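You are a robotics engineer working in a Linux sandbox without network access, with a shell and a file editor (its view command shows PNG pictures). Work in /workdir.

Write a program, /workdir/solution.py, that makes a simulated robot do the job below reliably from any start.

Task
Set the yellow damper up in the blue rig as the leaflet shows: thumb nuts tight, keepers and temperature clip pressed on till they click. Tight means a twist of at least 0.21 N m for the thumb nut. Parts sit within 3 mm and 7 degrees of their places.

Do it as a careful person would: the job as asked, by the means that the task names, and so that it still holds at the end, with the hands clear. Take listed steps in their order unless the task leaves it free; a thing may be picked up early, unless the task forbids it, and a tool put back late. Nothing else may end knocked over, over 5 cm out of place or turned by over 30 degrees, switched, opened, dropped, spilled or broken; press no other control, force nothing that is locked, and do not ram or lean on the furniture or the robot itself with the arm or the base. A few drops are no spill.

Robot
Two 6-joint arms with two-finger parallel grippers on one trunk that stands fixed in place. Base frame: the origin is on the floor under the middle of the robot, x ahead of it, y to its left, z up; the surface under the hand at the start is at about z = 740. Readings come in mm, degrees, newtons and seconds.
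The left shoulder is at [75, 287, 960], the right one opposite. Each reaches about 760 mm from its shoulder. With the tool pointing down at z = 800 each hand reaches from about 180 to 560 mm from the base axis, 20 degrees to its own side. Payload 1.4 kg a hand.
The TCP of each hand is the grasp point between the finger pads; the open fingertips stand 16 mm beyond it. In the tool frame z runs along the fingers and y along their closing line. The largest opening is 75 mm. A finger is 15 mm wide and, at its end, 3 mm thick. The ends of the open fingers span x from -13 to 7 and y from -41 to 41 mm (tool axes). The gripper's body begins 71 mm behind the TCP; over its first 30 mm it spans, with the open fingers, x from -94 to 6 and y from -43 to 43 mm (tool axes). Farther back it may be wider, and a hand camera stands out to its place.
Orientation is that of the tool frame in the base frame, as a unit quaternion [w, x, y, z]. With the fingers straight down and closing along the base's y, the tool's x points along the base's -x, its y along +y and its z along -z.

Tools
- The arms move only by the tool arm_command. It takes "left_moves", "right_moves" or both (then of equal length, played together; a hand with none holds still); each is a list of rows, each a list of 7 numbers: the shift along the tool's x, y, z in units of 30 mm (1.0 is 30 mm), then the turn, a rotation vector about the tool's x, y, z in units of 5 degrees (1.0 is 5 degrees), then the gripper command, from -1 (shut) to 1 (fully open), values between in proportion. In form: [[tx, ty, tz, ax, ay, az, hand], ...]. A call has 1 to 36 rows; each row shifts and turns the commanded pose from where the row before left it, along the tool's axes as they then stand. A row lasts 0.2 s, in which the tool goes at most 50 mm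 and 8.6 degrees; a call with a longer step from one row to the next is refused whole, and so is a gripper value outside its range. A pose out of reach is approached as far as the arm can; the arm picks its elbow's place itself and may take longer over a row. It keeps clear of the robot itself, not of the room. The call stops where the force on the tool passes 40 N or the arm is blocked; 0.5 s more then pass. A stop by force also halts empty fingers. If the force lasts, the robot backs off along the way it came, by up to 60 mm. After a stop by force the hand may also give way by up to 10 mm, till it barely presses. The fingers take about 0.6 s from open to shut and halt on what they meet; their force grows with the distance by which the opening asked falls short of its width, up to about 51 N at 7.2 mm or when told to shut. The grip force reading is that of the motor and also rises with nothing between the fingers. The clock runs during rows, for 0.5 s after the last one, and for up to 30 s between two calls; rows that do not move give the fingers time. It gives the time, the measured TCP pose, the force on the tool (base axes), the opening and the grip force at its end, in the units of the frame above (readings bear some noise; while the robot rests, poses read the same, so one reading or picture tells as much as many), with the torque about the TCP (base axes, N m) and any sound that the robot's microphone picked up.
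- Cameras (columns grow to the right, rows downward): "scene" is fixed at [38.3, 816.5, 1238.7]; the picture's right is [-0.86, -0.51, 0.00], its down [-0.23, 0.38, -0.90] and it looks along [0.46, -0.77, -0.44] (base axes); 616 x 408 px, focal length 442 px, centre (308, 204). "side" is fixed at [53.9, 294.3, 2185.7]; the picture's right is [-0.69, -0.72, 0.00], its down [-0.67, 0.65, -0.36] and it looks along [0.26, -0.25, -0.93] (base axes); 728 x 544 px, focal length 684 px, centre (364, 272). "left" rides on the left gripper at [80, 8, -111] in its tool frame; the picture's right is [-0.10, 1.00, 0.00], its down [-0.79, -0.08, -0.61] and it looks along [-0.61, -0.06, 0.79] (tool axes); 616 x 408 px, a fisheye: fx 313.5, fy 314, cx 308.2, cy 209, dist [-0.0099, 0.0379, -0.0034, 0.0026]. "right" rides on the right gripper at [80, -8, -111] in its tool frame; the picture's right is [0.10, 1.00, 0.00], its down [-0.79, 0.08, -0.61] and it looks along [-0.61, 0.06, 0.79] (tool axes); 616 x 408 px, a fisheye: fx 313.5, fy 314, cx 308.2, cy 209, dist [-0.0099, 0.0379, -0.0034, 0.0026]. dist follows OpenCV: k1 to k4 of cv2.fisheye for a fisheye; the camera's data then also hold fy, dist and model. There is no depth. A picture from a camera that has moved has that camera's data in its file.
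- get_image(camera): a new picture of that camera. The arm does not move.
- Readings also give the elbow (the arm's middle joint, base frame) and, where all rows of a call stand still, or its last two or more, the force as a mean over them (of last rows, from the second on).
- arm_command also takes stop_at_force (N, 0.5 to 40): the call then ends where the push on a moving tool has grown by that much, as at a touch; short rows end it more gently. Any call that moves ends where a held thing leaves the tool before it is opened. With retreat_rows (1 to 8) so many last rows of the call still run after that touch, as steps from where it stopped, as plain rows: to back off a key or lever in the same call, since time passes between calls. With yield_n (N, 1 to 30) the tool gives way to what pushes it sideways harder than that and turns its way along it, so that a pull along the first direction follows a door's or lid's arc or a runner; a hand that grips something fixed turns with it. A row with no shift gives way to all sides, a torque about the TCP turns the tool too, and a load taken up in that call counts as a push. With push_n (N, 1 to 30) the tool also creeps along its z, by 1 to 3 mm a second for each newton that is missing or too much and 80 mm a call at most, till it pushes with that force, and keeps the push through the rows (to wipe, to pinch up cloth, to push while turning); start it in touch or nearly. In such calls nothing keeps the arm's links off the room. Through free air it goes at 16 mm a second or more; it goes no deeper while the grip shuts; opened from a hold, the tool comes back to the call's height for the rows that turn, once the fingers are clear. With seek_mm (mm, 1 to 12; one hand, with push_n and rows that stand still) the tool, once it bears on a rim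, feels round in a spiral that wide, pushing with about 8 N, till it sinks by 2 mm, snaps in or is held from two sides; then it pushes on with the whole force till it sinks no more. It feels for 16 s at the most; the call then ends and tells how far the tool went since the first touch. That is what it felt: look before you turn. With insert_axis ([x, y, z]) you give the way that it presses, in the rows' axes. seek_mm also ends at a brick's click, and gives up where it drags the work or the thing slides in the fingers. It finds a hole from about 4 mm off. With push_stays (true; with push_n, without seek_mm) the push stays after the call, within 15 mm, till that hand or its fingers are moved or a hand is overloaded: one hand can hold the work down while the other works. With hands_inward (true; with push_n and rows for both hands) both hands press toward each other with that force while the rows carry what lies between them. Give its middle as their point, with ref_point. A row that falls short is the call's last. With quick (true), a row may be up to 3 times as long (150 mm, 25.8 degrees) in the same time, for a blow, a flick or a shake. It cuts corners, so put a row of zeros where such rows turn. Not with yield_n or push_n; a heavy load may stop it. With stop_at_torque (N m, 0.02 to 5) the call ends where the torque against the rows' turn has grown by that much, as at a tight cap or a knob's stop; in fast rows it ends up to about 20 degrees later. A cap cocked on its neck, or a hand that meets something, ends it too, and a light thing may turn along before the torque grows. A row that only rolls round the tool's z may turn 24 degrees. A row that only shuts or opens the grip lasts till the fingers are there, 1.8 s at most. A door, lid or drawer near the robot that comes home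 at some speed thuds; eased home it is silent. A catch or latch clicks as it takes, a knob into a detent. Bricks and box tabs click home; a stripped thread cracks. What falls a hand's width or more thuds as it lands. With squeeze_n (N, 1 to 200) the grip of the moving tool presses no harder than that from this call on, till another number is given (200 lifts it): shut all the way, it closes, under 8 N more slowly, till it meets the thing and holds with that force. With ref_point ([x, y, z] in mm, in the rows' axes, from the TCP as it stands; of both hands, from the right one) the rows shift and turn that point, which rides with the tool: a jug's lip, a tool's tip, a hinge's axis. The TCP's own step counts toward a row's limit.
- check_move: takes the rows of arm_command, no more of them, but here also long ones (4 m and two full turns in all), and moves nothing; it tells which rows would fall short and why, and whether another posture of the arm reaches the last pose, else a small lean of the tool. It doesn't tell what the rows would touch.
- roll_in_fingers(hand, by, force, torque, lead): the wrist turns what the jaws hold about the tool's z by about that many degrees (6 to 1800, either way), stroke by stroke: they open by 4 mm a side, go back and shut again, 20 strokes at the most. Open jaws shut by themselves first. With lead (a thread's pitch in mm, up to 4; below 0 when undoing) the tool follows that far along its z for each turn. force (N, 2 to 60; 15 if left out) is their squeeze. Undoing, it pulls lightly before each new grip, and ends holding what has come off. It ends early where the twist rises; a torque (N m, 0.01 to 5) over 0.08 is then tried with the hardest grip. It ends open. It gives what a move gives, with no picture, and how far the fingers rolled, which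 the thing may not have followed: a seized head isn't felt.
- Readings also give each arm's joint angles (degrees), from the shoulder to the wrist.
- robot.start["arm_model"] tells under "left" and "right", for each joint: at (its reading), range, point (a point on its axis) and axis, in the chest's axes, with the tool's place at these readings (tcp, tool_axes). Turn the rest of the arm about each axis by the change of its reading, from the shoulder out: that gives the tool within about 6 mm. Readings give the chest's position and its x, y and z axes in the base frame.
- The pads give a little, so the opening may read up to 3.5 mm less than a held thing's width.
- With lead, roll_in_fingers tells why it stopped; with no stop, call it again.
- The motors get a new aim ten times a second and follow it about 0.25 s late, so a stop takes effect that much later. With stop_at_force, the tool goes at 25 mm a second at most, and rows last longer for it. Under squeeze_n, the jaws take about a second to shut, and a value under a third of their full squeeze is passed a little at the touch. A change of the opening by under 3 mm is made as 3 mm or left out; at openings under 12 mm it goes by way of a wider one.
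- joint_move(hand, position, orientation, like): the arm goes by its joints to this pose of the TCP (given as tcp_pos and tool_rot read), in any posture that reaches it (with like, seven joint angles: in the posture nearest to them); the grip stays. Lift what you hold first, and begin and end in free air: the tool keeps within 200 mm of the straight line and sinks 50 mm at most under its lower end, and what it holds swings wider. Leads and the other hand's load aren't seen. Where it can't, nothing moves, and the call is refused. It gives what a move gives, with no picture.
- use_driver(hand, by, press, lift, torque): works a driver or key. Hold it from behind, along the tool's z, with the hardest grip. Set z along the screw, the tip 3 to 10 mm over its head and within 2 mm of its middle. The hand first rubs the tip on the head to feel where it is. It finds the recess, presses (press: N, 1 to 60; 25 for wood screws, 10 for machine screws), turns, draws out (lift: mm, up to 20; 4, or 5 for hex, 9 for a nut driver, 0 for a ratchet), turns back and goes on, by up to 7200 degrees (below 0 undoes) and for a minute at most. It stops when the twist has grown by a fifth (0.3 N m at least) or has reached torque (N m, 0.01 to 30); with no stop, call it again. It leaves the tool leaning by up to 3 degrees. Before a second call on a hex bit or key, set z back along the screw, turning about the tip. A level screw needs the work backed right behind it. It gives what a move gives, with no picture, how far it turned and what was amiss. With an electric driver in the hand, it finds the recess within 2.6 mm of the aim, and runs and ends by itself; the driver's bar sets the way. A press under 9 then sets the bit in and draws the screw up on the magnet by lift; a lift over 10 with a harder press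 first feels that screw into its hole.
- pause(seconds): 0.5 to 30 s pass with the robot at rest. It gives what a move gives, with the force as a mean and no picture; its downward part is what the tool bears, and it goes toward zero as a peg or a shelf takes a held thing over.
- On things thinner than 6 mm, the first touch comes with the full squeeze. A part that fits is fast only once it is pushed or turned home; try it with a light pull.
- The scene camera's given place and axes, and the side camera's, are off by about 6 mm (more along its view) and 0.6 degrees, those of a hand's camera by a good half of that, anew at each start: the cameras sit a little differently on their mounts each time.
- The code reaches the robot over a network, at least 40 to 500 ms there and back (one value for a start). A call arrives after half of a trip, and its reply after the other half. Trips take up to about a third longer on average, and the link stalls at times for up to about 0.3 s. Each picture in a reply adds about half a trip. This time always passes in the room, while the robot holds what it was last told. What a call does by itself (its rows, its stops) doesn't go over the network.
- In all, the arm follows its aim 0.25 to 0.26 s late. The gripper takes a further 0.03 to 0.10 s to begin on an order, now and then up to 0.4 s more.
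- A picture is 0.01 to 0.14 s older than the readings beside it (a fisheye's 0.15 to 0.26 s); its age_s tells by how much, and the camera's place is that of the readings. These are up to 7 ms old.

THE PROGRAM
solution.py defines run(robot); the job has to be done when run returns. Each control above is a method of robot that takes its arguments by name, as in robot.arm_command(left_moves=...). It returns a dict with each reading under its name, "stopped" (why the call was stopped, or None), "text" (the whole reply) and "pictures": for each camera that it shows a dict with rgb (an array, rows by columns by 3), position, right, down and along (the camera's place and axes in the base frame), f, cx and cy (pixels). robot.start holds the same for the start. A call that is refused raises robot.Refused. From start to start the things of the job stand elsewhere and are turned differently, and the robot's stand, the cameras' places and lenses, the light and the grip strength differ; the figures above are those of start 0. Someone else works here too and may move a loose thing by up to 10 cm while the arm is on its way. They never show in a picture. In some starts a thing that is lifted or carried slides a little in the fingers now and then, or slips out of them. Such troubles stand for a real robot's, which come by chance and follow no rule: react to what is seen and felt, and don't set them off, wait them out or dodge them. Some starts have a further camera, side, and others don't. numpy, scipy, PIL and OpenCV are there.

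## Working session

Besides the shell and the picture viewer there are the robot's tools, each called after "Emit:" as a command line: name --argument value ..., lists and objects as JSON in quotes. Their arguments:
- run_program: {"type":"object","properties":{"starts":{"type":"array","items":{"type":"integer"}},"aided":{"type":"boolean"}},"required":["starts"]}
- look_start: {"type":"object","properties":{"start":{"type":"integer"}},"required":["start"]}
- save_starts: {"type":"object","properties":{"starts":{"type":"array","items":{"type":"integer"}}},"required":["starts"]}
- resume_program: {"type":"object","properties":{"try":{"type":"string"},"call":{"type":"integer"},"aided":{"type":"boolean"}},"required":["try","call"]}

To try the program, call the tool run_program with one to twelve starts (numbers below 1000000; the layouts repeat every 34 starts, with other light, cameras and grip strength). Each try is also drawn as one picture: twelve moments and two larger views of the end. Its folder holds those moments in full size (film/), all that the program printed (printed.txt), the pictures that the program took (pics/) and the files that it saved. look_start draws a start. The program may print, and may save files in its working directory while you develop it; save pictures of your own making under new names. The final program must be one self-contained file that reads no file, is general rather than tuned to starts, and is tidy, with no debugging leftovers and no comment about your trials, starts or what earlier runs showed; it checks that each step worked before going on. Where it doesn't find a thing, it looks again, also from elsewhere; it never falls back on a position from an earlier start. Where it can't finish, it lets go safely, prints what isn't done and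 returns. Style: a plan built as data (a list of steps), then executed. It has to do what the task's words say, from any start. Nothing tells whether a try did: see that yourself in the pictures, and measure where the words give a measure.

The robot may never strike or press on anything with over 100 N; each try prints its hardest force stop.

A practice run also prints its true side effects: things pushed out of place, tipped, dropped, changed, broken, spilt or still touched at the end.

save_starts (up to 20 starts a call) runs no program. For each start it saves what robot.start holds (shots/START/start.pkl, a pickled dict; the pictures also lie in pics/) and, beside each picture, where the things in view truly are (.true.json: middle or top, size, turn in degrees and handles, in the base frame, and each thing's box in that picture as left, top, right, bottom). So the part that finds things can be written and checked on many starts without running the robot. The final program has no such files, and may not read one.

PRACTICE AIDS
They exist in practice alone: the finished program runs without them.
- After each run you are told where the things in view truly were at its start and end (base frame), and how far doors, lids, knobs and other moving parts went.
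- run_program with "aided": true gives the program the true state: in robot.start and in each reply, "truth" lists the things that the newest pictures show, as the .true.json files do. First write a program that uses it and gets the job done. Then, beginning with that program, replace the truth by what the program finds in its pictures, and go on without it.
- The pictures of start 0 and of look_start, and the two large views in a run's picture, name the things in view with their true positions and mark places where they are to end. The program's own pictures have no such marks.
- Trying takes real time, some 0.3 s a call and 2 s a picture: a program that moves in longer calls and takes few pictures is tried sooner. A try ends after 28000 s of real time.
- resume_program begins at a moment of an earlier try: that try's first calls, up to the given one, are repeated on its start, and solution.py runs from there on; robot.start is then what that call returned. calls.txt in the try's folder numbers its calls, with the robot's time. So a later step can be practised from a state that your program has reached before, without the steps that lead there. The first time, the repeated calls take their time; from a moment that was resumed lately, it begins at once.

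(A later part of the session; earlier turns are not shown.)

Emit:
run_program --starts '[119,120,121,122,123,124,126,127,130,131,149,151]'

```text
start 119: the program ran to its end; ended at 2226 s after 1192 calls; force stops 0; side effects: none; picture: runs/049_start119/film.png
truly, at the start (base frame, mm): load cell middle [637.0, 316.0, 775.0], turned -113.0 degrees; crosshead block middle [484.0, -261.0, 775.0], turned -38.0 degrees; test damper middle [242.0, 266.0, 758.0], turned 85.0 degrees; eye spacer middle [363.0, 391.0, 746.0], turned -34.0 degrees; eye bush middle [421.0, 470.0, 753.0], turned -72.0 degrees; eye washer middle [533.0, 432.0, 760.0], turned -101.0 degrees; load weight middle [287.0, -392.0, 747.0], turned -29.0 degrees; eye spacer middle [227.0, -117.0, 746.0], turned -111.0 degrees; eye bush middle [200.0, -234.0, 753.0], turned 92.0 degrees; eye washer middle [522.0, 373.0, 760.0], turned -101.0 degrees; load weight middle [560.0, -92.0, 747.0], turned 78.0 degrees; stroke sensor middle [344.0, -32.0, 748.0], turned -78.0 degrees; load saddle middle [305.0, -237.0, 762.0], turned 91.0 degrees; thumb nut middle [326.0, 114.0, 748.0], turned 179.0 degrees; sensor keeper middle [331.0, 294.0, 747.0], turned 18.0 degrees; thumb nut middle [222.0, -316.0, 748.0], turned 126.0 degrees
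truly, at the end (base frame, mm): load cell middle [465.0, 256.0, 795.0], turned -91.0 degrees; crosshead block middle [464.0, -37.0, 795.0], turned -90.0 degrees; test damper middle [464.0, 99.0, 802.0], turned -90.0 degrees; eye spacer middle [465.0, 225.0, 786.0], turned -83.0 degrees; eye bush middle [464.0, 224.0, 806.0], turned 176.0 degrees; eye washer middle [464.0, 225.0, 821.0], turned -44.0 degrees; load weight middle [465.0, 105.0, 853.0], turned 96.0 degrees; eye spacer middle [464.0, -25.0, 786.0], turned 156.0 degrees; eye bush middle [464.0, -25.0, 806.0], turned -122.0 degrees; eye washer middle [464.0, -25.0, 821.0], turned -104.0 degrees; load weight middle [465.0, 105.0, 839.0], turned 73.0 degrees; stroke sensor middle [399.0, 70.0, 778.0], turned -90.0 degrees; load saddle middle [465.0, 104.0, 842.0], turned 90.0 degrees; thumb nut middle [464.0, 225.0, 831.0], turned -24.0 degrees; sensor keeper middle [399.0, 170.0, 790.0], turned 66.0 degrees; thumb nut middle [464.0, -25.0, 831.0], turned -16.0 degrees

start 120: the program ran to its end; ended at 2330 s after 1270 calls; force stops 0; side effects: none; picture: runs/049_start120/film.png
truly, at the start (base frame, mm): load cell middle [343.0, 420.0, 775.0], turned 176.0 degrees; crosshead block middle [669.0, -129.0, 775.0], turned 98.0 degrees; test damper middle [285.0, 44.0, 758.0], turned -85.0 degrees; eye spacer middle [267.0, 334.0, 746.0], turned 111.0 degrees; eye bush middle [372.0, 493.0, 753.0], turned -133.0 degrees; eye washer middle [489.0, 447.0, 760.0], turned -108.0 degrees; load weight middle [400.0, -208.0, 747.0], turned 31.0 degrees; eye spacer middle [363.0, -5.0, 746.0], turned -168.0 degrees; eye bush middle [722.0, -297.0, 753.0], turned 109.0 degrees;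 eye washer middle [471.0, 390.0, 760.0], turned -108.0 degrees; load weight middle [566.0, -381.0, 747.0], turned -142.0 degrees; stroke sensor middle [373.0, 169.0, 748.0], turned 88.0 degrees; load saddle middle [501.0, -214.0, 762.0], turned -76.0 degrees; thumb nut middle [419.0, 564.0, 748.0], turned 67.0 degrees; sensor keeper middle [606.0, 48.0, 747.0], turned -76.0 degrees; thumb nut middle [594.0, -243.0, 748.0], turned -100.0 degrees
truly, at the end (base frame, mm): load cell middle [514.0, 256.0, 795.0], turned -91.0 degrees; crosshead block middle [514.0, -37.0, 795.0], turned -89.0 degrees; test damper middle [514.0, 99.0, 802.0], turned -90.0 degrees; eye spacer middle [514.0, 225.0, 786.0], turned 33.0 degrees; eye bush middle [514.0, 225.0, 806.0], turned 119.0 degrees; eye washer middle [514.0, 225.0, 821.0], turned 96.0 degrees; load weight middle [515.0, 106.0, 839.0], turned 51.0 degrees; eye spacer middle [514.0, -25.0, 786.0], turned 167.0 degrees; eye bush middle [514.0, -25.0, 806.0], turned 124.0 degrees; eye washer middle [514.0, -25.0, 821.0], turned -128.0 degrees; load weight middle [515.0, 106.0, 853.0], turned -87.0 degrees; stroke sensor middle [449.0, 70.0, 778.0], turned -90.0 degrees; load saddle middle [515.0, 105.0, 842.0], turned -90.0 degrees; thumb nut middle [514.0, 225.0, 831.0], turned 126.0 degrees; sensor keeper middle [449.0, 170.0, 790.0], turned -68.0 degrees; thumb nut middle [514.0, -25.0, 831.0], turned 37.0 degrees
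load cell on its pad: stopped in row 9 (left hand): the held thing left the tool; the commanded pose is now the measured one
saddle on its posts: it isn't where it was

start 121: the program ran to its end; ended at 2282 s after 1209 calls; force stops 0; side effects: none; picture: runs/049_start121/film.png
truly, at the start (base frame, mm): load cell middle [674.0, 429.0, 775.0], turned 55.0 degrees; crosshead block middle [462.0, -273.0, 775.0], turned 151.0 degrees; test damper middle [343.0, 135.0, 758.0], turned -85.0 degrees; eye spacer middle [408.0, 291.0, 746.0], turned -169.0 degrees; eye bush middle [701.0, 511.0, 753.0], turned -94.0 degrees; eye washer middle [548.0, 523.0, 760.0], turned -73.0 degrees; load weight middle [607.0, -216.0, 747.0], turned -168.0 degrees; eye spacer middle [406.0, 144.0, 746.0], turned -172.0 degrees; eye bush middle [308.0, -84.0, 753.0], turned 122.0 degrees; eye washer middle [565.0, 466.0, 760.0], turned -73.0 degrees; load weight middle [459.0, -177.0, 747.0], turned 97.0 degrees; stroke sensor middle [586.0, 228.0, 748.0], turned -88.0 degrees; load saddle middle [611.0, -62.0, 762.0], turned -173.0 degrees; thumb nut middle [381.0, 350.0, 748.0], turned 158.0 degrees; sensor keeper middle [367.0, 483.0, 747.0], turned 69.0 degrees; thumb nut middle [327.0, -218.0, 748.0], turned -105.0 degrees
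truly, at the end (base frame, mm): load cell middle [516.0, 306.0, 795.0], turned -89.0 degrees; crosshead block middle [515.0, 12.0, 795.0], turned -90.0 degrees; test damper middle [515.0, 149.0, 802.0], turned -90.0 degrees; eye spacer middle [516.0, 274.0, 786.0], turned -169.0 degrees; eye bush middle [516.0, 275.0, 806.0], turned 87.0 degrees; eye washer middle [517.0, 275.0, 821.0], turned -69.0 degrees; load weight middle [515.0, 156.0, 853.0], turned -133.0 degrees; eye spacer middle [515.0, 25.0, 786.0], turned 159.0 degrees; eye bush middle [514.0, 25.0, 806.0], turned 179.0 degrees; eye washer middle [514.0, 25.0, 821.0], turned -55.0 degrees; load weight middle [515.0, 156.0, 839.0], turned 127.0 degrees; stroke sensor middle [450.0, 120.0, 778.0], turned -90.0 degrees; load saddle middle [515.0, 155.0, 842.0], turned -90.0 degrees; thumb nut middle [516.0, 275.0, 831.0], turned -97.0 degrees; sensor keeper middle [449.0, 220.0, 790.0], turned 8.0 degrees; thumb nut middle [515.0, 25.0, 831.0], turned 40.0 degrees
sensor on its studs: stopped in row 6 (right hand): the held thing left the tool; the commanded pose is now the measured one

start 122: the program ran to its end; ended at 2323 s after 1269 calls; force stops 0; side effects: w rig damper is still touched; picture: runs/049_start122/film.png
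truly, at the start (base frame, mm): load cell middle [573.0, 467.0, 775.0], turned 80.0 degrees; crosshead block middle [308.0, -262.0, 775.0], turned 145.0 degrees; test damper middle [215.0, 38.0, 758.0], turned -86.0 degrees; eye spacer middle [279.0, 463.0, 746.0], turned 33.0 degrees; eye bush middle [260.0, 287.0, 753.0], turned 50.0 degrees; eye washer middle [404.0, 487.0, 760.0], turned -60.0 degrees; load weight middle [193.0, -388.0, 747.0], turned 150.0 degrees; eye spacer middle [457.0, -206.0, 746.0], turned -76.0 degrees; eye bush middle [213.0, -208.0, 753.0], turned -66.0 degrees; eye washer middle [434.0, 435.0, 760.0], turned -60.0 degrees; load weight middle [485.0, -274.0, 747.0], turned -20.0 degrees; stroke sensor middle [269.0, 119.0, 748.0], turned -89.0 degrees; load saddle middle [390.0, -364.0, 762.0], turned 134.0 degrees; thumb nut middle [353.0, 364.0, 748.0], turned 169.0 degrees; sensor keeper middle [592.0, 311.0, 747.0], turned -10.0 degrees; thumb nut middle [217.0, -275.0, 748.0], turned -44.0 degrees
truly, at the end (base frame, mm): load cell middle [414.0, 256.0, 795.0], turned -91.0 degrees; crosshead block middle [415.0, -38.0, 795.0], turned -90.0 degrees; test damper middle [112.0, 18.0, 749.0], turned -55.0 degrees; eye spacer middle [414.0, 224.0, 786.0], turned -48.0 degrees; eye bush middle [260.0, 287.0, 753.0], turned 50.0 degrees; eye washer middle [404.0, 487.0, 760.0], turned -60.0 degrees; load weight middle [193.0, -388.0, 747.0], turned 150.0 degrees; eye spacer middle [415.0, -26.0, 786.0], turned -61.0 degrees; eye bush middle [213.0, -208.0, 753.0], turned -66.0 degrees; eye washer middle [434.0, 435.0, 760.0], turned -60.0 degrees; load weight middle [485.0, -274.0, 747.0], turned -20.0 degrees; stroke sensor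 middle [277.0, 121.0, 748.0], turned -79.0 degrees; load saddle middle [390.0, -364.0, 762.0], turned 134.0 degrees; thumb nut middle [353.0, 364.0, 748.0], turned 169.0 degrees; sensor keeper middle [592.0, 311.0, 747.0], turned -10.0 degrees; thumb nut middle [217.0, -275.0, 748.0], turned -44.0 degrees
damper on both pins: stopped in row 12 (left hand): the held thing left the tool; the commanded pose is now the measured one
damper on both pins: it is nowhere to be seen
damper on both pins: it is nowhere to be seen
damper on both pins: it is nowhere to be seen
damper on both pins: it is nowhere to be seen
damper on both pins: it is nowhere to be seen
damper on both pins: it is nowhere to be seen
damper on both pins: it is nowhere to be seen
damper on both pins: it is nowhere to be seen
damper on both pins: it is nowhere to be seen
FAILED 4

start 123: the program ran to its end; ended at 2542 s after 1341 calls; force stops 0; side effects: none; picture: runs/049_start123/film.png
truly, at the start (base frame, mm): load cell middle [621.0, 481.0, 775.0], turned 117.0 degrees; crosshead block middle [622.0, -274.0, 775.0], turned 8.0 degrees; test damper middle [219.0, 129.0, 758.0], turned -69.0 degrees; eye spacer middle [460.0, 496.0, 746.0], turned 75.0 degrees; eye bush middle [519.0, 431.0, 753.0], turned 59.0 degrees; eye washer middle [304.0, 410.0, 760.0], turned -109.0 degrees; load weight middle [482.0, -181.0, 747.0], turned -7.0 degrees; eye spacer middle [296.0, -231.0, 746.0], turned -151.0 degrees; eye bush middle [215.0, -184.0, 753.0], turned 125.0 degrees; eye washer middle [284.0, 354.0, 760.0], turned -109.0 degrees; load weight middle [369.0, -183.0, 747.0], turned -105.0 degrees; stroke sensor middle [320.0, 130.0, 748.0], turned -90.0 degrees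; load saddle middle [323.0, -325.0, 762.0], turned -119.0 degrees; thumb nut middle [283.0, 493.0, 748.0], turned -127.0 degrees; sensor keeper middle [354.0, 153.0, 747.0], turned -152.0 degrees; thumb nut middle [267.0, -113.0, 748.0], turned 133.0 degrees
truly, at the end (base frame, mm): load cell middle [464.0, 306.0, 795.0], turned -92.0 degrees; crosshead block middle [465.0, 12.0, 795.0], turned -89.0 degrees; test damper middle [464.0, 149.0, 802.0], turned -90.0 degrees; eye spacer middle [464.0, 275.0, 786.0], turned 44.0 degrees; eye bush middle [464.0, 275.0, 806.0], turned 81.0 degrees; eye washer middle [464.0, 275.0, 821.0], turned -26.0 degrees; load weight middle [466.0, 154.0, 839.0], turned 8.0 degrees; eye spacer middle [464.0, 25.0, 786.0], turned -175.0 degrees; eye bush middle [464.0, 25.0, 806.0], turned -91.0 degrees; eye washer middle [465.0, 24.0, 821.0], turned 78.0 degrees; load weight middle [466.0, 155.0, 853.0], turned -98.0 degrees; stroke sensor middle [399.0, 120.0, 778.0], turned -90.0 degrees; load saddle middle [466.0, 155.0, 842.0], turned -90.0 degrees; thumb nut middle [464.0, 275.0, 831.0], turned -106.0 degrees; sensor keeper middle [399.0, 220.0, 790.0], turned 163.0 degrees; thumb nut middle [465.0, 25.0, 831.0], turned -64.0 degrees
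damper on both pins: something is in the hand's way
damper on both pins: stopped in row 7 (left hand): the held thing left the tool; the commanded pose is now the measured one
thumb nut tight on the crosshead pin: stopped in row 8 (left hand): the held thing left the tool; the commanded pose is now the measured one
thumb nut tight on the crosshead pin: it had to be tipped over
second weight on the saddle: it isn't where it was

start 124: the program ran to its end; ended at 2784 s after 1287 calls; force stops 0; side effects: none; picture: runs/049_start124/film.png
truly, at the start (base frame, mm): load cell middle [383.0, 231.0, 775.0], turned -88.0 degrees; crosshead block middle [614.0, -297.0, 775.0], turned 17.0 degrees; test damper middle [301.0, 39.0, 758.0], turned -89.0 degrees; eye spacer middle [618.0, 202.0, 746.0], turned -143.0 degrees; eye bush middle [623.0, 74.0, 753.0], turned 170.0 degrees; eye washer middle [375.0, 419.0, 760.0], turned -67.0 degrees; load weight middle [357.0, -382.0, 747.0], turned 37.0 degrees; eye spacer middle [371.0, -166.0, 746.0], turned -133.0 degrees; eye bush middle [475.0, -252.0, 753.0], turned 67.0 degrees; eye washer middle [399.0, 364.0, 760.0], turned -67.0 degrees; load weight middle [471.0, -350.0, 747.0], turned 35.0 degrees; stroke sensor middle [350.0, 23.0, 748.0], turned 87.0 degrees; load saddle middle [367.0, -248.0, 762.0], turned -87.0 degrees; thumb nut middle [452.0, 542.0, 748.0], turned 62.0 degrees; sensor keeper middle [416.0, 95.0, 747.0], turned -75.0 degrees; thumb nut middle [615.0, -166.0, 748.0], turned -160.0 degrees
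truly, at the end (base frame, mm): load cell middle [514.0, 256.0, 795.0], turned -91.0 degrees; crosshead block middle [514.0, -38.0, 795.0], turned -89.0 degrees; test damper middle [513.0, 100.0, 802.0], turned -90.0 degrees; eye spacer middle [514.0, 225.0, 786.0], turned -148.0 degrees; eye bush middle [514.0, 225.0, 806.0], turned 119.0 degrees; eye washer middle [513.0, 225.0, 821.0], turned 129.0 degrees; load weight middle [515.0, 105.0, 853.0], turned 151.0 degrees; eye spacer middle [514.0, -25.0, 786.0], turned -141.0 degrees; eye bush middle [514.0, -25.0, 806.0], turned 89.0 degrees; eye washer middle [514.0, -26.0, 821.0], turned -65.0 degrees; load weight middle [515.0, 105.0, 839.0], turned 86.0 degrees; stroke sensor middle [449.0, 70.0, 778.0], turned -90.0 degrees; load saddle middle [515.0, 104.0, 842.0], turned -90.0 degrees; thumb nut middle [514.0, 225.0, 831.0], turned 127.0 degrees; sensor keeper middle [449.0, 170.0, 790.0], turned -162.0 degrees; thumb nut middle [514.0, -25.0, 831.0], turned -56.0 degrees
spacer on the load cell pin: stopped (left hand): the held thing left the tool; the commanded pose is now the measured one
sensor on its studs: it isn't where it was

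start 126: the program ran to its end; ended at 2471 s after 1358 calls; force stops 0; side effects: none; picture: runs/049_start126/film.png
truly, at the start (base frame, mm): load cell middle [295.0, 498.0, 775.0], turned 72.0 degrees; crosshead block middle [678.0, -283.0, 775.0], turned 0.0 degrees; test damper middle [269.0, 48.0, 758.0], turned 90.0 degrees; eye spacer middle [409.0, 105.0, 746.0], turned 159.0 degrees; eye bush middle [473.0, 403.0, 753.0], turned 97.0 degrees; eye washer middle [389.0, 454.0, 760.0], turned -93.0 degrees; load weight middle [271.0, -351.0, 747.0], turned -80.0 degrees; eye spacer middle [332.0, -183.0, 746.0], turned 102.0 degrees; eye bush middle [633.0, 4.0, 753.0], turned -10.0 degrees; eye washer middle [386.0, 394.0, 760.0], turned -93.0 degrees; load weight middle [423.0, -208.0, 747.0], turned 76.0 degrees; stroke sensor middle [339.0, 11.0, 748.0], turned -103.0 degrees; load saddle middle [633.0, -184.0, 762.0], turned 22.0 degrees; thumb nut middle [314.0, 346.0, 748.0], turned -123.0 degrees; sensor keeper middle [587.0, 323.0, 747.0], turned -26.0 degrees; thumb nut middle [452.0, -303.0, 748.0], turned 27.0 degrees
truly, at the end (base frame, mm): load cell middle [515.0, 256.0, 795.0], turned -90.0 degrees; crosshead block middle [514.0, -38.0, 795.0], turned -89.0 degrees; test damper middle [515.0, 100.0, 802.0], turned -90.0 degrees; eye spacer middle [515.0, 225.0, 786.0], turned 147.0 degrees; eye bush middle [515.0, 225.0, 806.0], turned -2.0 degrees; eye washer middle [516.0, 225.0, 821.0], turned -67.0 degrees; load weight middle [515.0, 105.0, 853.0], turned 61.0 degrees; eye spacer middle [515.0, -25.0, 786.0], turned 75.0 degrees; eye bush middle [515.0, -25.0, 806.0], turned -48.0 degrees; eye washer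 middle [515.0, -25.0, 821.0], turned -51.0 degrees; load weight middle [515.0, 106.0, 839.0], turned 78.0 degrees; stroke sensor middle [449.0, 70.0, 778.0], turned -90.0 degrees; load saddle middle [515.0, 105.0, 842.0], turned 90.0 degrees; thumb nut middle [515.0, 225.0, 831.0], turned -94.0 degrees; sensor keeper middle [449.0, 170.0, 790.0], turned -50.0 degrees; thumb nut middle [514.0, -25.0, 831.0], turned 160.0 degrees
damper on both pins: the fingers didn't shut on it as they should
sensor on its studs: it isn't where it was
saddle on its posts: stopped in row 7 (right hand): the held thing left the tool; the commanded pose is now the measured one
first weight on the saddle: stopped in row 7 (left hand): the arm was blocked; the commanded pose is now the measured one
first weight on the saddle: stopped in row 6 (left hand): the held thing left the tool; the commanded pose is now the measured one

start 127: the program ran to its end; ended at 2359 s after 1312 calls; force stops 0; side effects: none; picture: runs/049_start127/film.png
truly, at the start (base frame, mm): load cell middle [632.0, 474.0, 775.0], turned 145.0 degrees; crosshead block middle [688.0, -155.0, 775.0], turned -179.0 degrees; test damper middle [330.0, 27.0, 758.0], turned -88.0 degrees; eye spacer middle [335.0, 369.0, 746.0], turned -148.0 degrees; eye bush middle [600.0, 368.0, 753.0], turned 22.0 degrees; eye washer middle [496.0, 461.0, 760.0], turned -110.0 degrees; load weight middle [418.0, -178.0, 747.0], turned 51.0 degrees; eye spacer middle [430.0, -253.0, 746.0], turned 78.0 degrees; eye bush middle [344.0, -175.0, 753.0], turned -79.0 degrees; eye washer middle [476.0, 405.0, 760.0], turned -110.0 degrees; load weight middle [552.0, -342.0, 747.0], turned -115.0 degrees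; stroke sensor middle [419.0, 168.0, 748.0], turned -93.0 degrees; load saddle middle [480.0, -446.0, 762.0], turned 135.0 degrees; thumb nut middle [374.0, 497.0, 748.0], turned -80.0 degrees; sensor keeper middle [451.0, 336.0, 747.0], turned -88.0 degrees; thumb nut middle [528.0, -262.0, 748.0], turned -80.0 degrees
truly, at the end (base frame, mm): load cell middle [565.0, 256.0, 795.0], turned -91.0 degrees; crosshead block middle [565.0, -38.0, 795.0], turned -91.0 degrees; test damper middle [565.0, 100.0, 802.0], turned -89.0 degrees; eye spacer middle [565.0, 225.0, 786.0], turned 149.0 degrees; eye bush middle [564.0, 225.0, 806.0], turned -59.0 degrees; eye washer middle [564.0, 226.0, 821.0], turned -53.0 degrees; load weight middle [565.0, 106.0, 839.0], turned 76.0 degrees; eye spacer middle [566.0, -25.0, 786.0], turned 105.0 degrees; eye bush middle [566.0, -25.0, 806.0], turned -154.0 degrees; eye washer middle [565.0, -26.0, 821.0], turned -98.0 degrees; load weight middle [565.0, 105.0, 853.0], turned -65.0 degrees; stroke sensor middle [499.0, 70.0, 778.0], turned -90.0 degrees; load saddle middle [565.0, 105.0, 842.0], turned -90.0 degrees; thumb nut middle [564.0, 225.0, 831.0], turned -73.0 degrees; sensor keeper middle [499.0, 170.0, 790.0], turned -104.0 degrees; thumb nut middle [565.0, -25.0, 831.0], turned 33.0 degrees

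start 130: the program ran to its end; ended at 2288 s after 1178 calls; force stops 0; side effects: none; picture: runs/049_start130/film.png
truly, at the start (base frame, mm): load cell middle [696.0, 409.0, 775.0], turned -74.0 degrees; crosshead block middle [501.0, -343.0, 775.0], turned 160.0 degrees; test damper middle [300.0, 55.0, 758.0], turned 94.0 degrees; eye spacer middle [467.0, 411.0, 746.0], turned -78.0 degrees; eye bush middle [284.0, 230.0, 753.0], turned -177.0 degrees; eye washer middle [590.0, 447.0, 760.0], turned -100.0 degrees; load weight middle [319.0, -439.0, 747.0], turned 95.0 degrees; eye spacer middle [384.0, -170.0, 746.0], turned -39.0 degrees; eye bush middle [352.0, -295.0, 753.0], turned 117.0 degrees; eye washer middle [580.0, 388.0, 760.0], turned -100.0 degrees; load weight middle [296.0, -177.0, 747.0], turned 86.0 degrees; stroke sensor middle [397.0, 101.0, 748.0], turned -91.0 degrees; load saddle middle [641.0, -83.0, 762.0], turned -167.0 degrees; thumb nut middle [289.0, 439.0, 748.0], turned 27.0 degrees; sensor keeper middle [353.0, 513.0, 747.0], turned -4.0 degrees; thumb nut middle [388.0, -52.0, 748.0], turned -149.0 degrees
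truly, at the end (base frame, mm): load cell middle [515.0, 256.0, 795.0], turned -91.0 degrees; crosshead block middle [515.0, -38.0, 795.0], turned -89.0 degrees; test damper middle [514.0, 100.0, 802.0], turned -90.0 degrees; eye spacer middle [515.0, 225.0, 786.0], turned -134.0 degrees; eye bush middle [514.0, 225.0, 806.0], turned 172.0 degrees; eye washer middle [515.0, 225.0, 821.0], turned 86.0 degrees; load weight middle [514.0, 105.0, 853.0], turned -124.0 degrees; eye spacer middle [514.0, -25.0, 786.0], turned -43.0 degrees; eye bush middle [514.0, -25.0, 806.0], turned -169.0 degrees; eye washer middle [515.0, -26.0, 821.0], turned -45.0 degrees; load weight middle [514.0, 105.0, 839.0], turned 132.0 degrees; stroke sensor middle [449.0, 70.0, 778.0], turned -90.0 degrees; load saddle middle [514.0, 105.0, 842.0], turned -90.0 degrees; thumb nut middle [515.0, 225.0, 831.0], turned 70.0 degrees; sensor keeper middle [449.0, 170.0, 790.0], turned -70.0 degrees; thumb nut middle [515.0, -25.0, 831.0], turned -79.0 degrees
spacer on the load cell pin: something is in the hand's way

start 131: the program ran to its end; ended at 2109 s after 1096 calls; force stops 0; side effects: none; picture: runs/049_start131/film.png
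truly, at the start (base frame, mm): load cell middle [575.0, 360.0, 775.0], turned -179.0 degrees; crosshead block middle [273.0, -227.0, 775.0], turned 158.0 degrees; test damper middle [263.0, 8.0, 758.0], turned -92.0 degrees; eye spacer middle [542.0, 243.0, 746.0], turned -171.0 degrees; eye bush middle [203.0, 56.0, 753.0], turned -169.0 degrees; eye washer middle [394.0, 439.0, 760.0], turned -104.0 degrees; load weight middle [264.0, -341.0, 747.0], turned 163.0 degrees; eye spacer middle [200.0, -63.0, 746.0], turned 138.0 degrees; eye bush middle [569.0, -198.0, 753.0], turned 47.0 degrees; eye washer middle [379.0, 381.0, 760.0], turned -104.0 degrees; load weight middle [343.0, -416.0, 747.0], turned 70.0 degrees; stroke sensor middle [335.0, -48.0, 748.0], turned 99.0 degrees; load saddle middle [369.0, -339.0, 762.0], turned 89.0 degrees; thumb nut middle [238.0, 213.0, 748.0], turned -143.0 degrees; sensor keeper middle [527.0, 304.0, 747.0], turned -38.0 degrees; thumb nut middle [472.0, -281.0, 748.0], turned 168.0 degrees
truly, at the end (base frame, mm): load cell middle [465.0, 206.0, 795.0], turned -91.0 degrees; crosshead block middle [465.0, -87.0, 795.0], turned -90.0 degrees; test damper middle [463.0, 50.0, 802.0], turned -90.0 degrees; eye spacer middle [464.0, 175.0, 786.0], turned 178.0 degrees; eye bush middle [463.0, 175.0, 806.0], turned -92.0 degrees; eye washer middle [464.0, 175.0, 821.0], turned -156.0 degrees; load weight middle [464.0, 54.0, 839.0], turned -62.0 degrees; eye spacer middle [465.0, -75.0, 786.0], turned 71.0 degrees; eye bush middle [464.0, -75.0, 806.0], turned 58.0 degrees; eye washer middle [465.0, -75.0, 821.0], turned -60.0 degrees; load weight middle [464.0, 55.0, 853.0], turned 170.0 degrees; stroke sensor middle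 [399.0, 20.0, 778.0], turned -90.0 degrees; load saddle middle [465.0, 54.0, 842.0], turned 90.0 degrees; thumb nut middle [464.0, 175.0, 831.0], turned -30.0 degrees; sensor keeper middle [399.0, 120.0, 790.0], turned -51.0 degrees; thumb nut middle [465.0, -75.0, 831.0], turned -59.0 degrees

start 149: the program ran to its end; ended at 1954 s after 1054 calls; force stops 0; side effects: none; picture: runs/049_start149/film.png
truly, at the start (base frame, mm): load cell middle [629.0, 101.0, 775.0], turned -98.0 degrees; crosshead block middle [629.0, -368.0, 775.0], turned -89.0 degrees; test damper middle [318.0, 74.0, 758.0], turned -88.0 degrees; eye spacer middle [440.0, 505.0, 746.0], turned -35.0 degrees; eye bush middle [327.0, 279.0, 753.0], turned 106.0 degrees; eye washer middle [420.0, 369.0, 760.0], turned -115.0 degrees; load weight middle [321.0, -156.0, 747.0], turned 10.0 degrees; eye spacer middle [630.0, -154.0, 746.0], turned -24.0 degrees; eye bush middle [649.0, -98.0, 753.0], turned 33.0 degrees; eye washer middle [395.0, 315.0, 760.0], turned -115.0 degrees; load weight middle [345.0, -422.0, 747.0], turned 33.0 degrees; stroke sensor middle [378.0, 37.0, 748.0], turned -93.0 degrees; load saddle middle [395.0, -242.0, 762.0], turned 16.0 degrees; thumb nut middle [618.0, 325.0, 748.0], turned -166.0 degrees; sensor keeper middle [703.0, 382.0, 747.0], turned -118.0 degrees; thumb nut middle [615.0, -445.0, 748.0], turned -148.0 degrees
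truly, at the end (base frame, mm): load cell middle [514.0, 206.0, 795.0], turned -92.0 degrees; crosshead block middle [514.0, -88.0, 795.0], turned -89.0 degrees; test damper middle [514.0, 49.0, 802.0], turned -90.0 degrees; eye spacer middle [514.0, 175.0, 786.0], turned -81.0 degrees; eye bush middle [514.0, 175.0, 806.0], turned 119.0 degrees; eye washer middle [513.0, 175.0, 821.0], turned -48.0 degrees; load weight middle [516.0, 56.0, 839.0], turned 35.0 degrees; eye spacer middle [514.0, -75.0, 786.0], turned -38.0 degrees; eye bush middle [514.0, -76.0, 806.0], turned 30.0 degrees; eye washer middle [514.0, -76.0, 821.0], turned -160.0 degrees; load weight middle [515.0, 55.0, 853.0], turned 158.0 degrees; stroke sensor middle [450.0, 20.0, 778.0], turned -90.0 degrees; load saddle middle [515.0, 55.0, 842.0], turned 90.0 degrees; thumb nut middle [513.0, 175.0, 831.0], turned -72.0 degrees; sensor keeper middle [449.0, 120.0, 790.0], turned -90.0 degrees; thumb nut middle [514.0, -75.0, 831.0], turned 6.0 degrees
crosshead on the carriage: it isn't where it was

start 151: the program ran to its end; ended at 2675 s after 1382 calls; force stops 0; side effects: none; picture: runs/049_start151/film.png
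truly, at the start (base frame, mm): load cell middle [637.0, 449.0, 775.0], turned 86.0 degrees; crosshead block middle [721.0, -313.0, 775.0], turned 79.0 degrees; test damper middle [428.0, -20.0, 758.0], turned -100.0 degrees; eye spacer middle [461.0, 424.0, 746.0], turned -165.0 degrees; eye bush middle [360.0, 387.0, 753.0], turned 11.0 degrees; eye washer middle [534.0, 459.0, 760.0], turned -68.0 degrees; load weight middle [389.0, -291.0, 747.0], turned -30.0 degrees; eye spacer middle [471.0, -205.0, 746.0], turned 109.0 degrees; eye bush middle [506.0, -78.0, 753.0], turned 80.0 degrees; eye washer middle [557.0, 404.0, 760.0], turned -68.0 degrees; load weight middle [630.0, -419.0, 747.0], turned 12.0 degrees; stroke sensor middle [510.0, 85.0, 748.0], turned 85.0 degrees; load saddle middle [575.0, -214.0, 762.0], turned 0.0 degrees; thumb nut middle [366.0, 271.0, 748.0], turned -57.0 degrees; sensor keeper middle [717.0, 220.0, 747.0], turned 166.0 degrees; thumb nut middle [525.0, -330.0, 748.0], turned -101.0 degrees
truly, at the end (base frame, mm): load cell middle [615.0, 256.0, 795.0], turned -91.0 degrees; crosshead block middle [614.0, -38.0, 795.0], turned -89.0 degrees; test damper middle [614.0, 100.0, 802.0], turned -90.0 degrees; eye spacer middle [614.0, 225.0, 786.0], turned 162.0 degrees; eye bush middle [614.0, 225.0, 806.0], turned -91.0 degrees; eye washer middle [615.0, 225.0, 821.0], turned 167.0 degrees; load weight middle [614.0, 105.0, 839.0], turned 25.0 degrees; eye spacer middle [614.0, -25.0, 786.0], turned 147.0 degrees; eye bush middle [614.0, -25.0, 806.0], turned 88.0 degrees; eye washer middle [614.0, -25.0, 821.0], turned -120.0 degrees; load weight middle [615.0, 104.0, 853.0], turned 112.0 degrees; stroke sensor middle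 [549.0, 70.0, 778.0], turned -90.0 degrees; load saddle middle [615.0, 104.0, 842.0], turned 90.0 degrees; thumb nut middle [615.0, 225.0, 831.0], turned 74.0 degrees; sensor keeper middle [549.0, 170.0, 790.0], turned 122.0 degrees; thumb nut middle [614.0, -25.0, 831.0], turned 9.0 degrees
```

View /workdir/runs/049_start122/film.png

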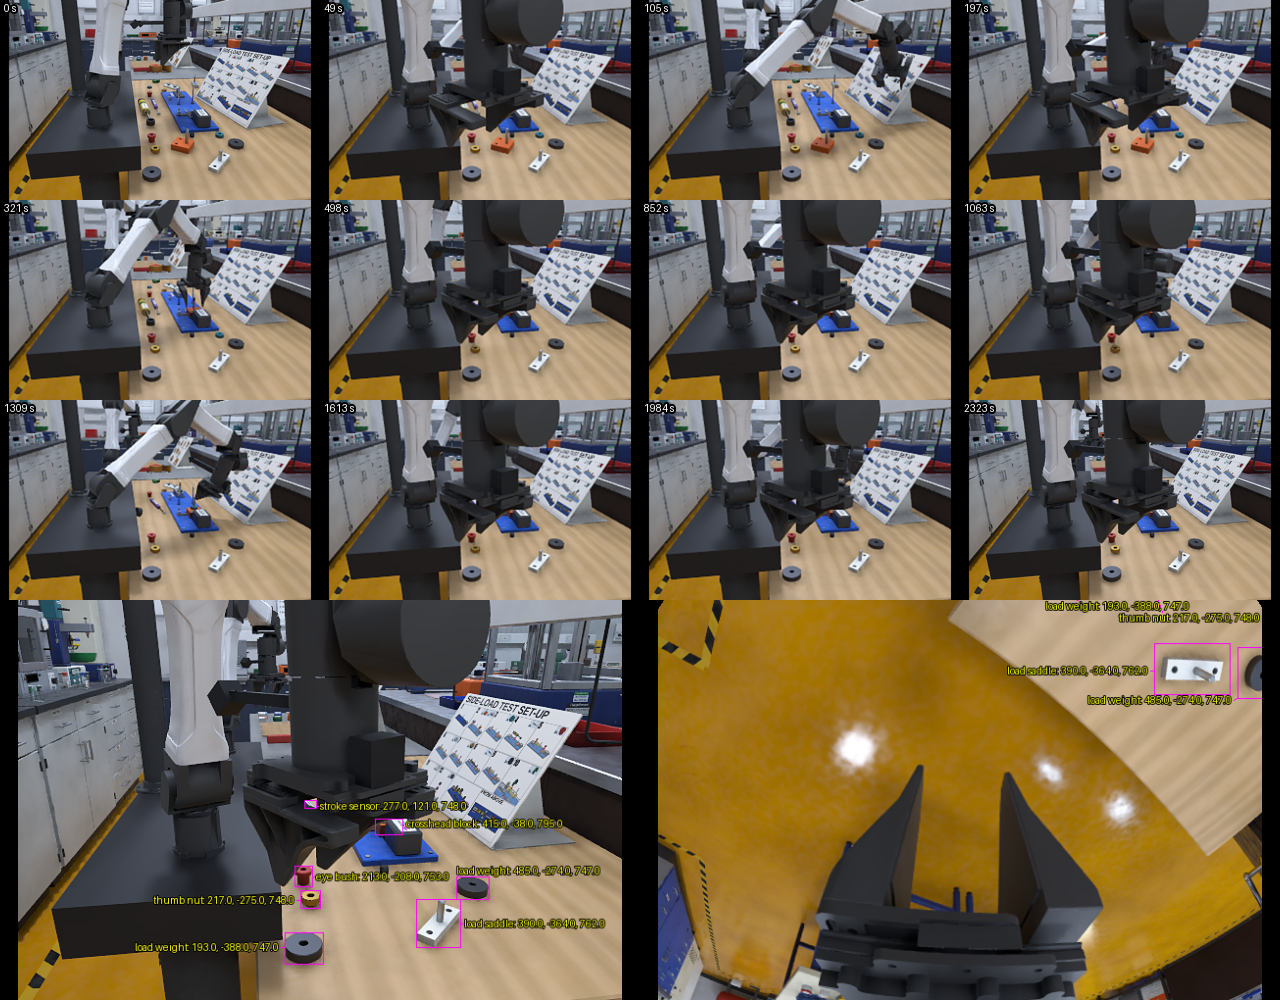

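```bash
cd /workdir; grep -v "rig step\|base step\|candidate" runs/049_start122/log.txt | sed 's/  */ /g; s/array//g' | awk '/checkpoint c4/{f=1} f' | cut -c1-260 | head -30; grep -n "left the tool" runs/049_start122/calls.log | cut -c1-100
```

```text
[250 451] checkpoint c4
[250 451] == damper on both pins left 31.06 36 False 0.00 pitch 0.00 at [ 0.41 25. 18.91] [-200.62 -39.67 0. ]
[256 473] pick look step [-0.29 -0.65 0.21 -0. -0. -0.15] sup 0.50 n 256 0.00
[265 488] shut 35.80 36 [-0.55 1.01 0.37 -0.11 -0.14 -0.22]
[268 493] SETBACK stopped in row 12 (left hand): the held thing left the tool; the commanded pose is now the measured one
[364 643] again damper [] []
[372 676] after step [-0.69 2.2 -0.35 -0.19 -0. 1.15] sup 0.14 n 633 [0.14, 0.14, 0.14, 0.13, 0.15, 0.15, 0.13, 0.09, 0.11, 0.11, 0.12, 0.1, 0.08, 0.07]
[372 676] after step [-0.69 2.2 -0.35 -0.19 -0. 1.15] sup 0.14 n 633 [0.14, 0.14, 0.14, 0.13, 0.15, 0.15, 0.13, 0.09, 0.11, 0.11, 0.12, 0.1, 0.08, 0.07]
[372 676] there 0.14 0.51 0.20
[465 824] again damper [] []
[465 824] SETBACK it is nowhere to be seen
[473 868] after step [-1.84 0.25 0.41 -0.11 -0.1 -0.42] sup 0.14 n 875 [0.11, 0.13, 0.13, 0.13, 0.12, 0.14, 0.14, 0.13, 0.12, 0.12, 0.11, 0.08, 0.14, 0.13]
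[473 868] after step [-1.84 0.25 0.41 -0.11 -0.1 -0.42] sup 0.14 n 875 [0.11, 0.13, 0.13, 0.13, 0.12, 0.14, 0.14, 0.13, 0.12, 0.12, 0.11, 0.08, 0.14, 0.13]
[473 868] there 0.14 0.53 0.13
[565 1016] again damper [] []
[565 1016] SETBACK it is nowhere to be seen
[573 1053] after step [-1.21 1.39 1.42 -0.46 -0.05 -0.41] sup 0.17 n 827 [0.14, 0.16, 0.16, 0.15, 0.15, 0.17, 0.17, 0.16, 0.15, 0.14, 0.13, 0.13, 0.13, 0.11]
[573 1053] after step [-1.21 1.39 1.42 -0.46 -0.05 -0.41] sup 0.17 n 827 [0.14, 0.16, 0.16, 0.15, 0.15, 0.17, 0.17, 0.16, 0.15, 0.14, 0.13, 0.13, 0.13, 0.11]
[573 1053] there 0.17 0.55 0.16
[665 1199] again damper [] []
[665 1199] SETBACK it is nowhere to be seen
[673 1234] after step [-0.09 0.09 1.12 0.49 -0.05 0.73] sup 0.19 n 419 [0.16, 0.15, 0.16, 0.19, 0.18, 0.18, 0.17, 0.13, 0.13, 0.11, 0.11, 0.11, 0.1, 0.09]
[673 1234] after step [-0.09 0.09 1.12 0.49 -0.05 0.73] sup 0.19 n 419 [0.16, 0.15, 0.16, 0.19, 0.18, 0.18, 0.17, 0.13, 0.13, 0.11, 0.11, 0.11, 0.1, 0.09]
[673 1234] there 0.19 0.48 0.18
[765 1380] again damper [] []
[765 1380] SETBACK it is nowhere to be seen
[773 1415] after step [-1.95 -0.88 -0.35 -0.06 -0.1 0.38] sup 0.14 n 492 [0.14, 0.15, 0.12, 0.12, 0.12, 0.13, 0.12, 0.13, 0.13, 0.09, 0.11, 0.1, 0.11, 0.11]
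[773 1415] after step [-1.95 -0.88 -0.35 -0.06 -0.1 0.38] sup 0.14 n 492 [0.14, 0.15, 0.12, 0.12, 0.12, 0.13, 0.12, 0.13, 0.13, 0.09, 0.11, 0.1, 0.11, 0.11]
[773 1415] there 0.14 0.48 0.13
[865 1559] again damper [] []
224:268 arm_command 493.3 left [280.0, 151.6, 895.2] F[0.9, -0.7, -2.2] T[0.04, -0.05, -0.05] w0.0 {
```

```bash
cd /workdir && for s in 123 126 130; do echo "=== $s"; grep -v "rig step\|base step\|candidate" runs/049_start$s/log.txt | sed 's/  */ /g; s/array//g' | grep -B4 -A3 "SETBACK something\|SETBACK the fingers\|SETBACK.*blocked" | cut -c1-220; done
```

```text
=== 123
[275 497] == damper on both pins right 50.45 36 False 0.00 pitch 38.16 at [ 0.28 25. 18.96] [-245.66 0.76 -0. ]
[279 509] pick look step [ 0.73 -0.34 -1.53 -0. -0. 0.17] sup 0.54 n 266 0.20
[283 516] shut 36.00 36 [-0.28 -0.19 -1.15 -0.04 -0.61 -0.08]
[288 526] held step [-0.46 0.14 -0.04 1.58 -0.46 -0.35] sup 0.21 n 219
[298 542] SETBACK something is in the hand's way
[326 590] closer [-173.72 -318.78 19.71] 0.00 3
[326 590] made out [(([-173.83, -318.89, 19.71]), 0, 0.63), (([-173.83, -318.89, 19.71]), 0, 0.63), (([-172.52, -319.31, 18. ]), 90, 0.45), (([-173.68, -318.79, 18.93]), 1, 0.65), (([-173.68, -318.79, 18.95]), 1, 0.65), 
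[326 590] again damper [(([-173.68, -318.79, 18.93]), 1)] []
=== 126
[269 485] checkpoint c4
[269 485] aside keeper [ 108.48 -157. -0. ] [-140. -140. 0.]
[276 509] pick look step [ 1.43 1.57 -1.11 -0. -0. -0. ] sup 0.73 n 70 0.00
[288 527] shut 0.00 16 [ 4.36 -3.93 4.44 -1.4 -1.05 -0.62]
[289 529] SETBACK the fingers didn't shut on it as they should
[323 589] closer [ 135.45 -203.23 5.36] 0.00 3
[323 589] made out [(([ 134.23, -203.63, 5.36]), 0, 0.67), (([ 134.59, -203.81, 7.78]), 90, 0.41), (([ 131.87, -202.38, 7.78]), 90, 0.38), (([ 134.51, -203.67, 7.54]), 159, 0.46), (([ 134.7 , -206.27, 7.78]), 90, 0.35), 
[323 589] again keeper [(([ 73.12, 246.17, 5.36]), 0), (([ 134.26, -203.62, 5.36]), 0)] []
--
[1203 2190] checkpoint c16
[1203 2190] == first weight on the saddle left 5.36 50 True 0.00 pitch 35.00 at [ 0. 0. 12.5] [ -91.42 -285.5 0. ]
[1211 2212] pick look step [ 1.96 0.38 -1.02 -0. 0. -0. ] sup 0.77 n 240 0.00
[1218 2224] shut 47.80 50 [ 0.82 -1.18 1.45 -0.02 -0.32 0.24]
[1219 2227] SETBACK stopped in row 7 (left hand): the arm was blocked; the commanded pose is now the measured one
[1226 2236] held step [ 0.01 -1.34 -0.6 -0.75 0.02 0.01] sup 0.67 n 179
[1228 2239] over [ 0.75 -0.66 3.53 -0.15 -0.08 -0.25] [-0.32 0.3 -1. ]
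[1232 2245] == first weight on the saddle left 2.79 50 True 0.00 pitch 20.00 at [ 0. 0. 11.] [-159.54 -80.44 0. ]
=== 130
[176 347] STEP 1 ok cpu 5.67 []
[176 347] checkpoint c2
[176 347] == spacer on the load cell pin left 2.51 29 True 0.00 pitch 20.00 at [ 0. 0. 11.] [-47.96 334.44 0. ]
[182 366] pick look step [ 0.33 0.56 0.11 -0. 0. 0. ] sup 0.71 n 157 0.00
[193 385] SETBACK something is in the hand's way
[224 434] closer [-48.93 334.26 7.05] 0.00 3
[224 434] made out [(([-47.78, 334.15, 7.05]), 0, 0.66), (([-46.83, 324.88, 14.65]), 90, 0.13), (([-46.74, 333.46, 14.65]), 90, 0.11), (([-47.81, 334.16, 7.33]), 0, 0.67), (([-39.78, 331.98, 14.65]), 90, 0.09), (([-47.78
[224 434] again spacer [(([-130.54, -247.24, 7.05]), 0), (([-47.81, 334.16, 7.33]), 0)] []
```

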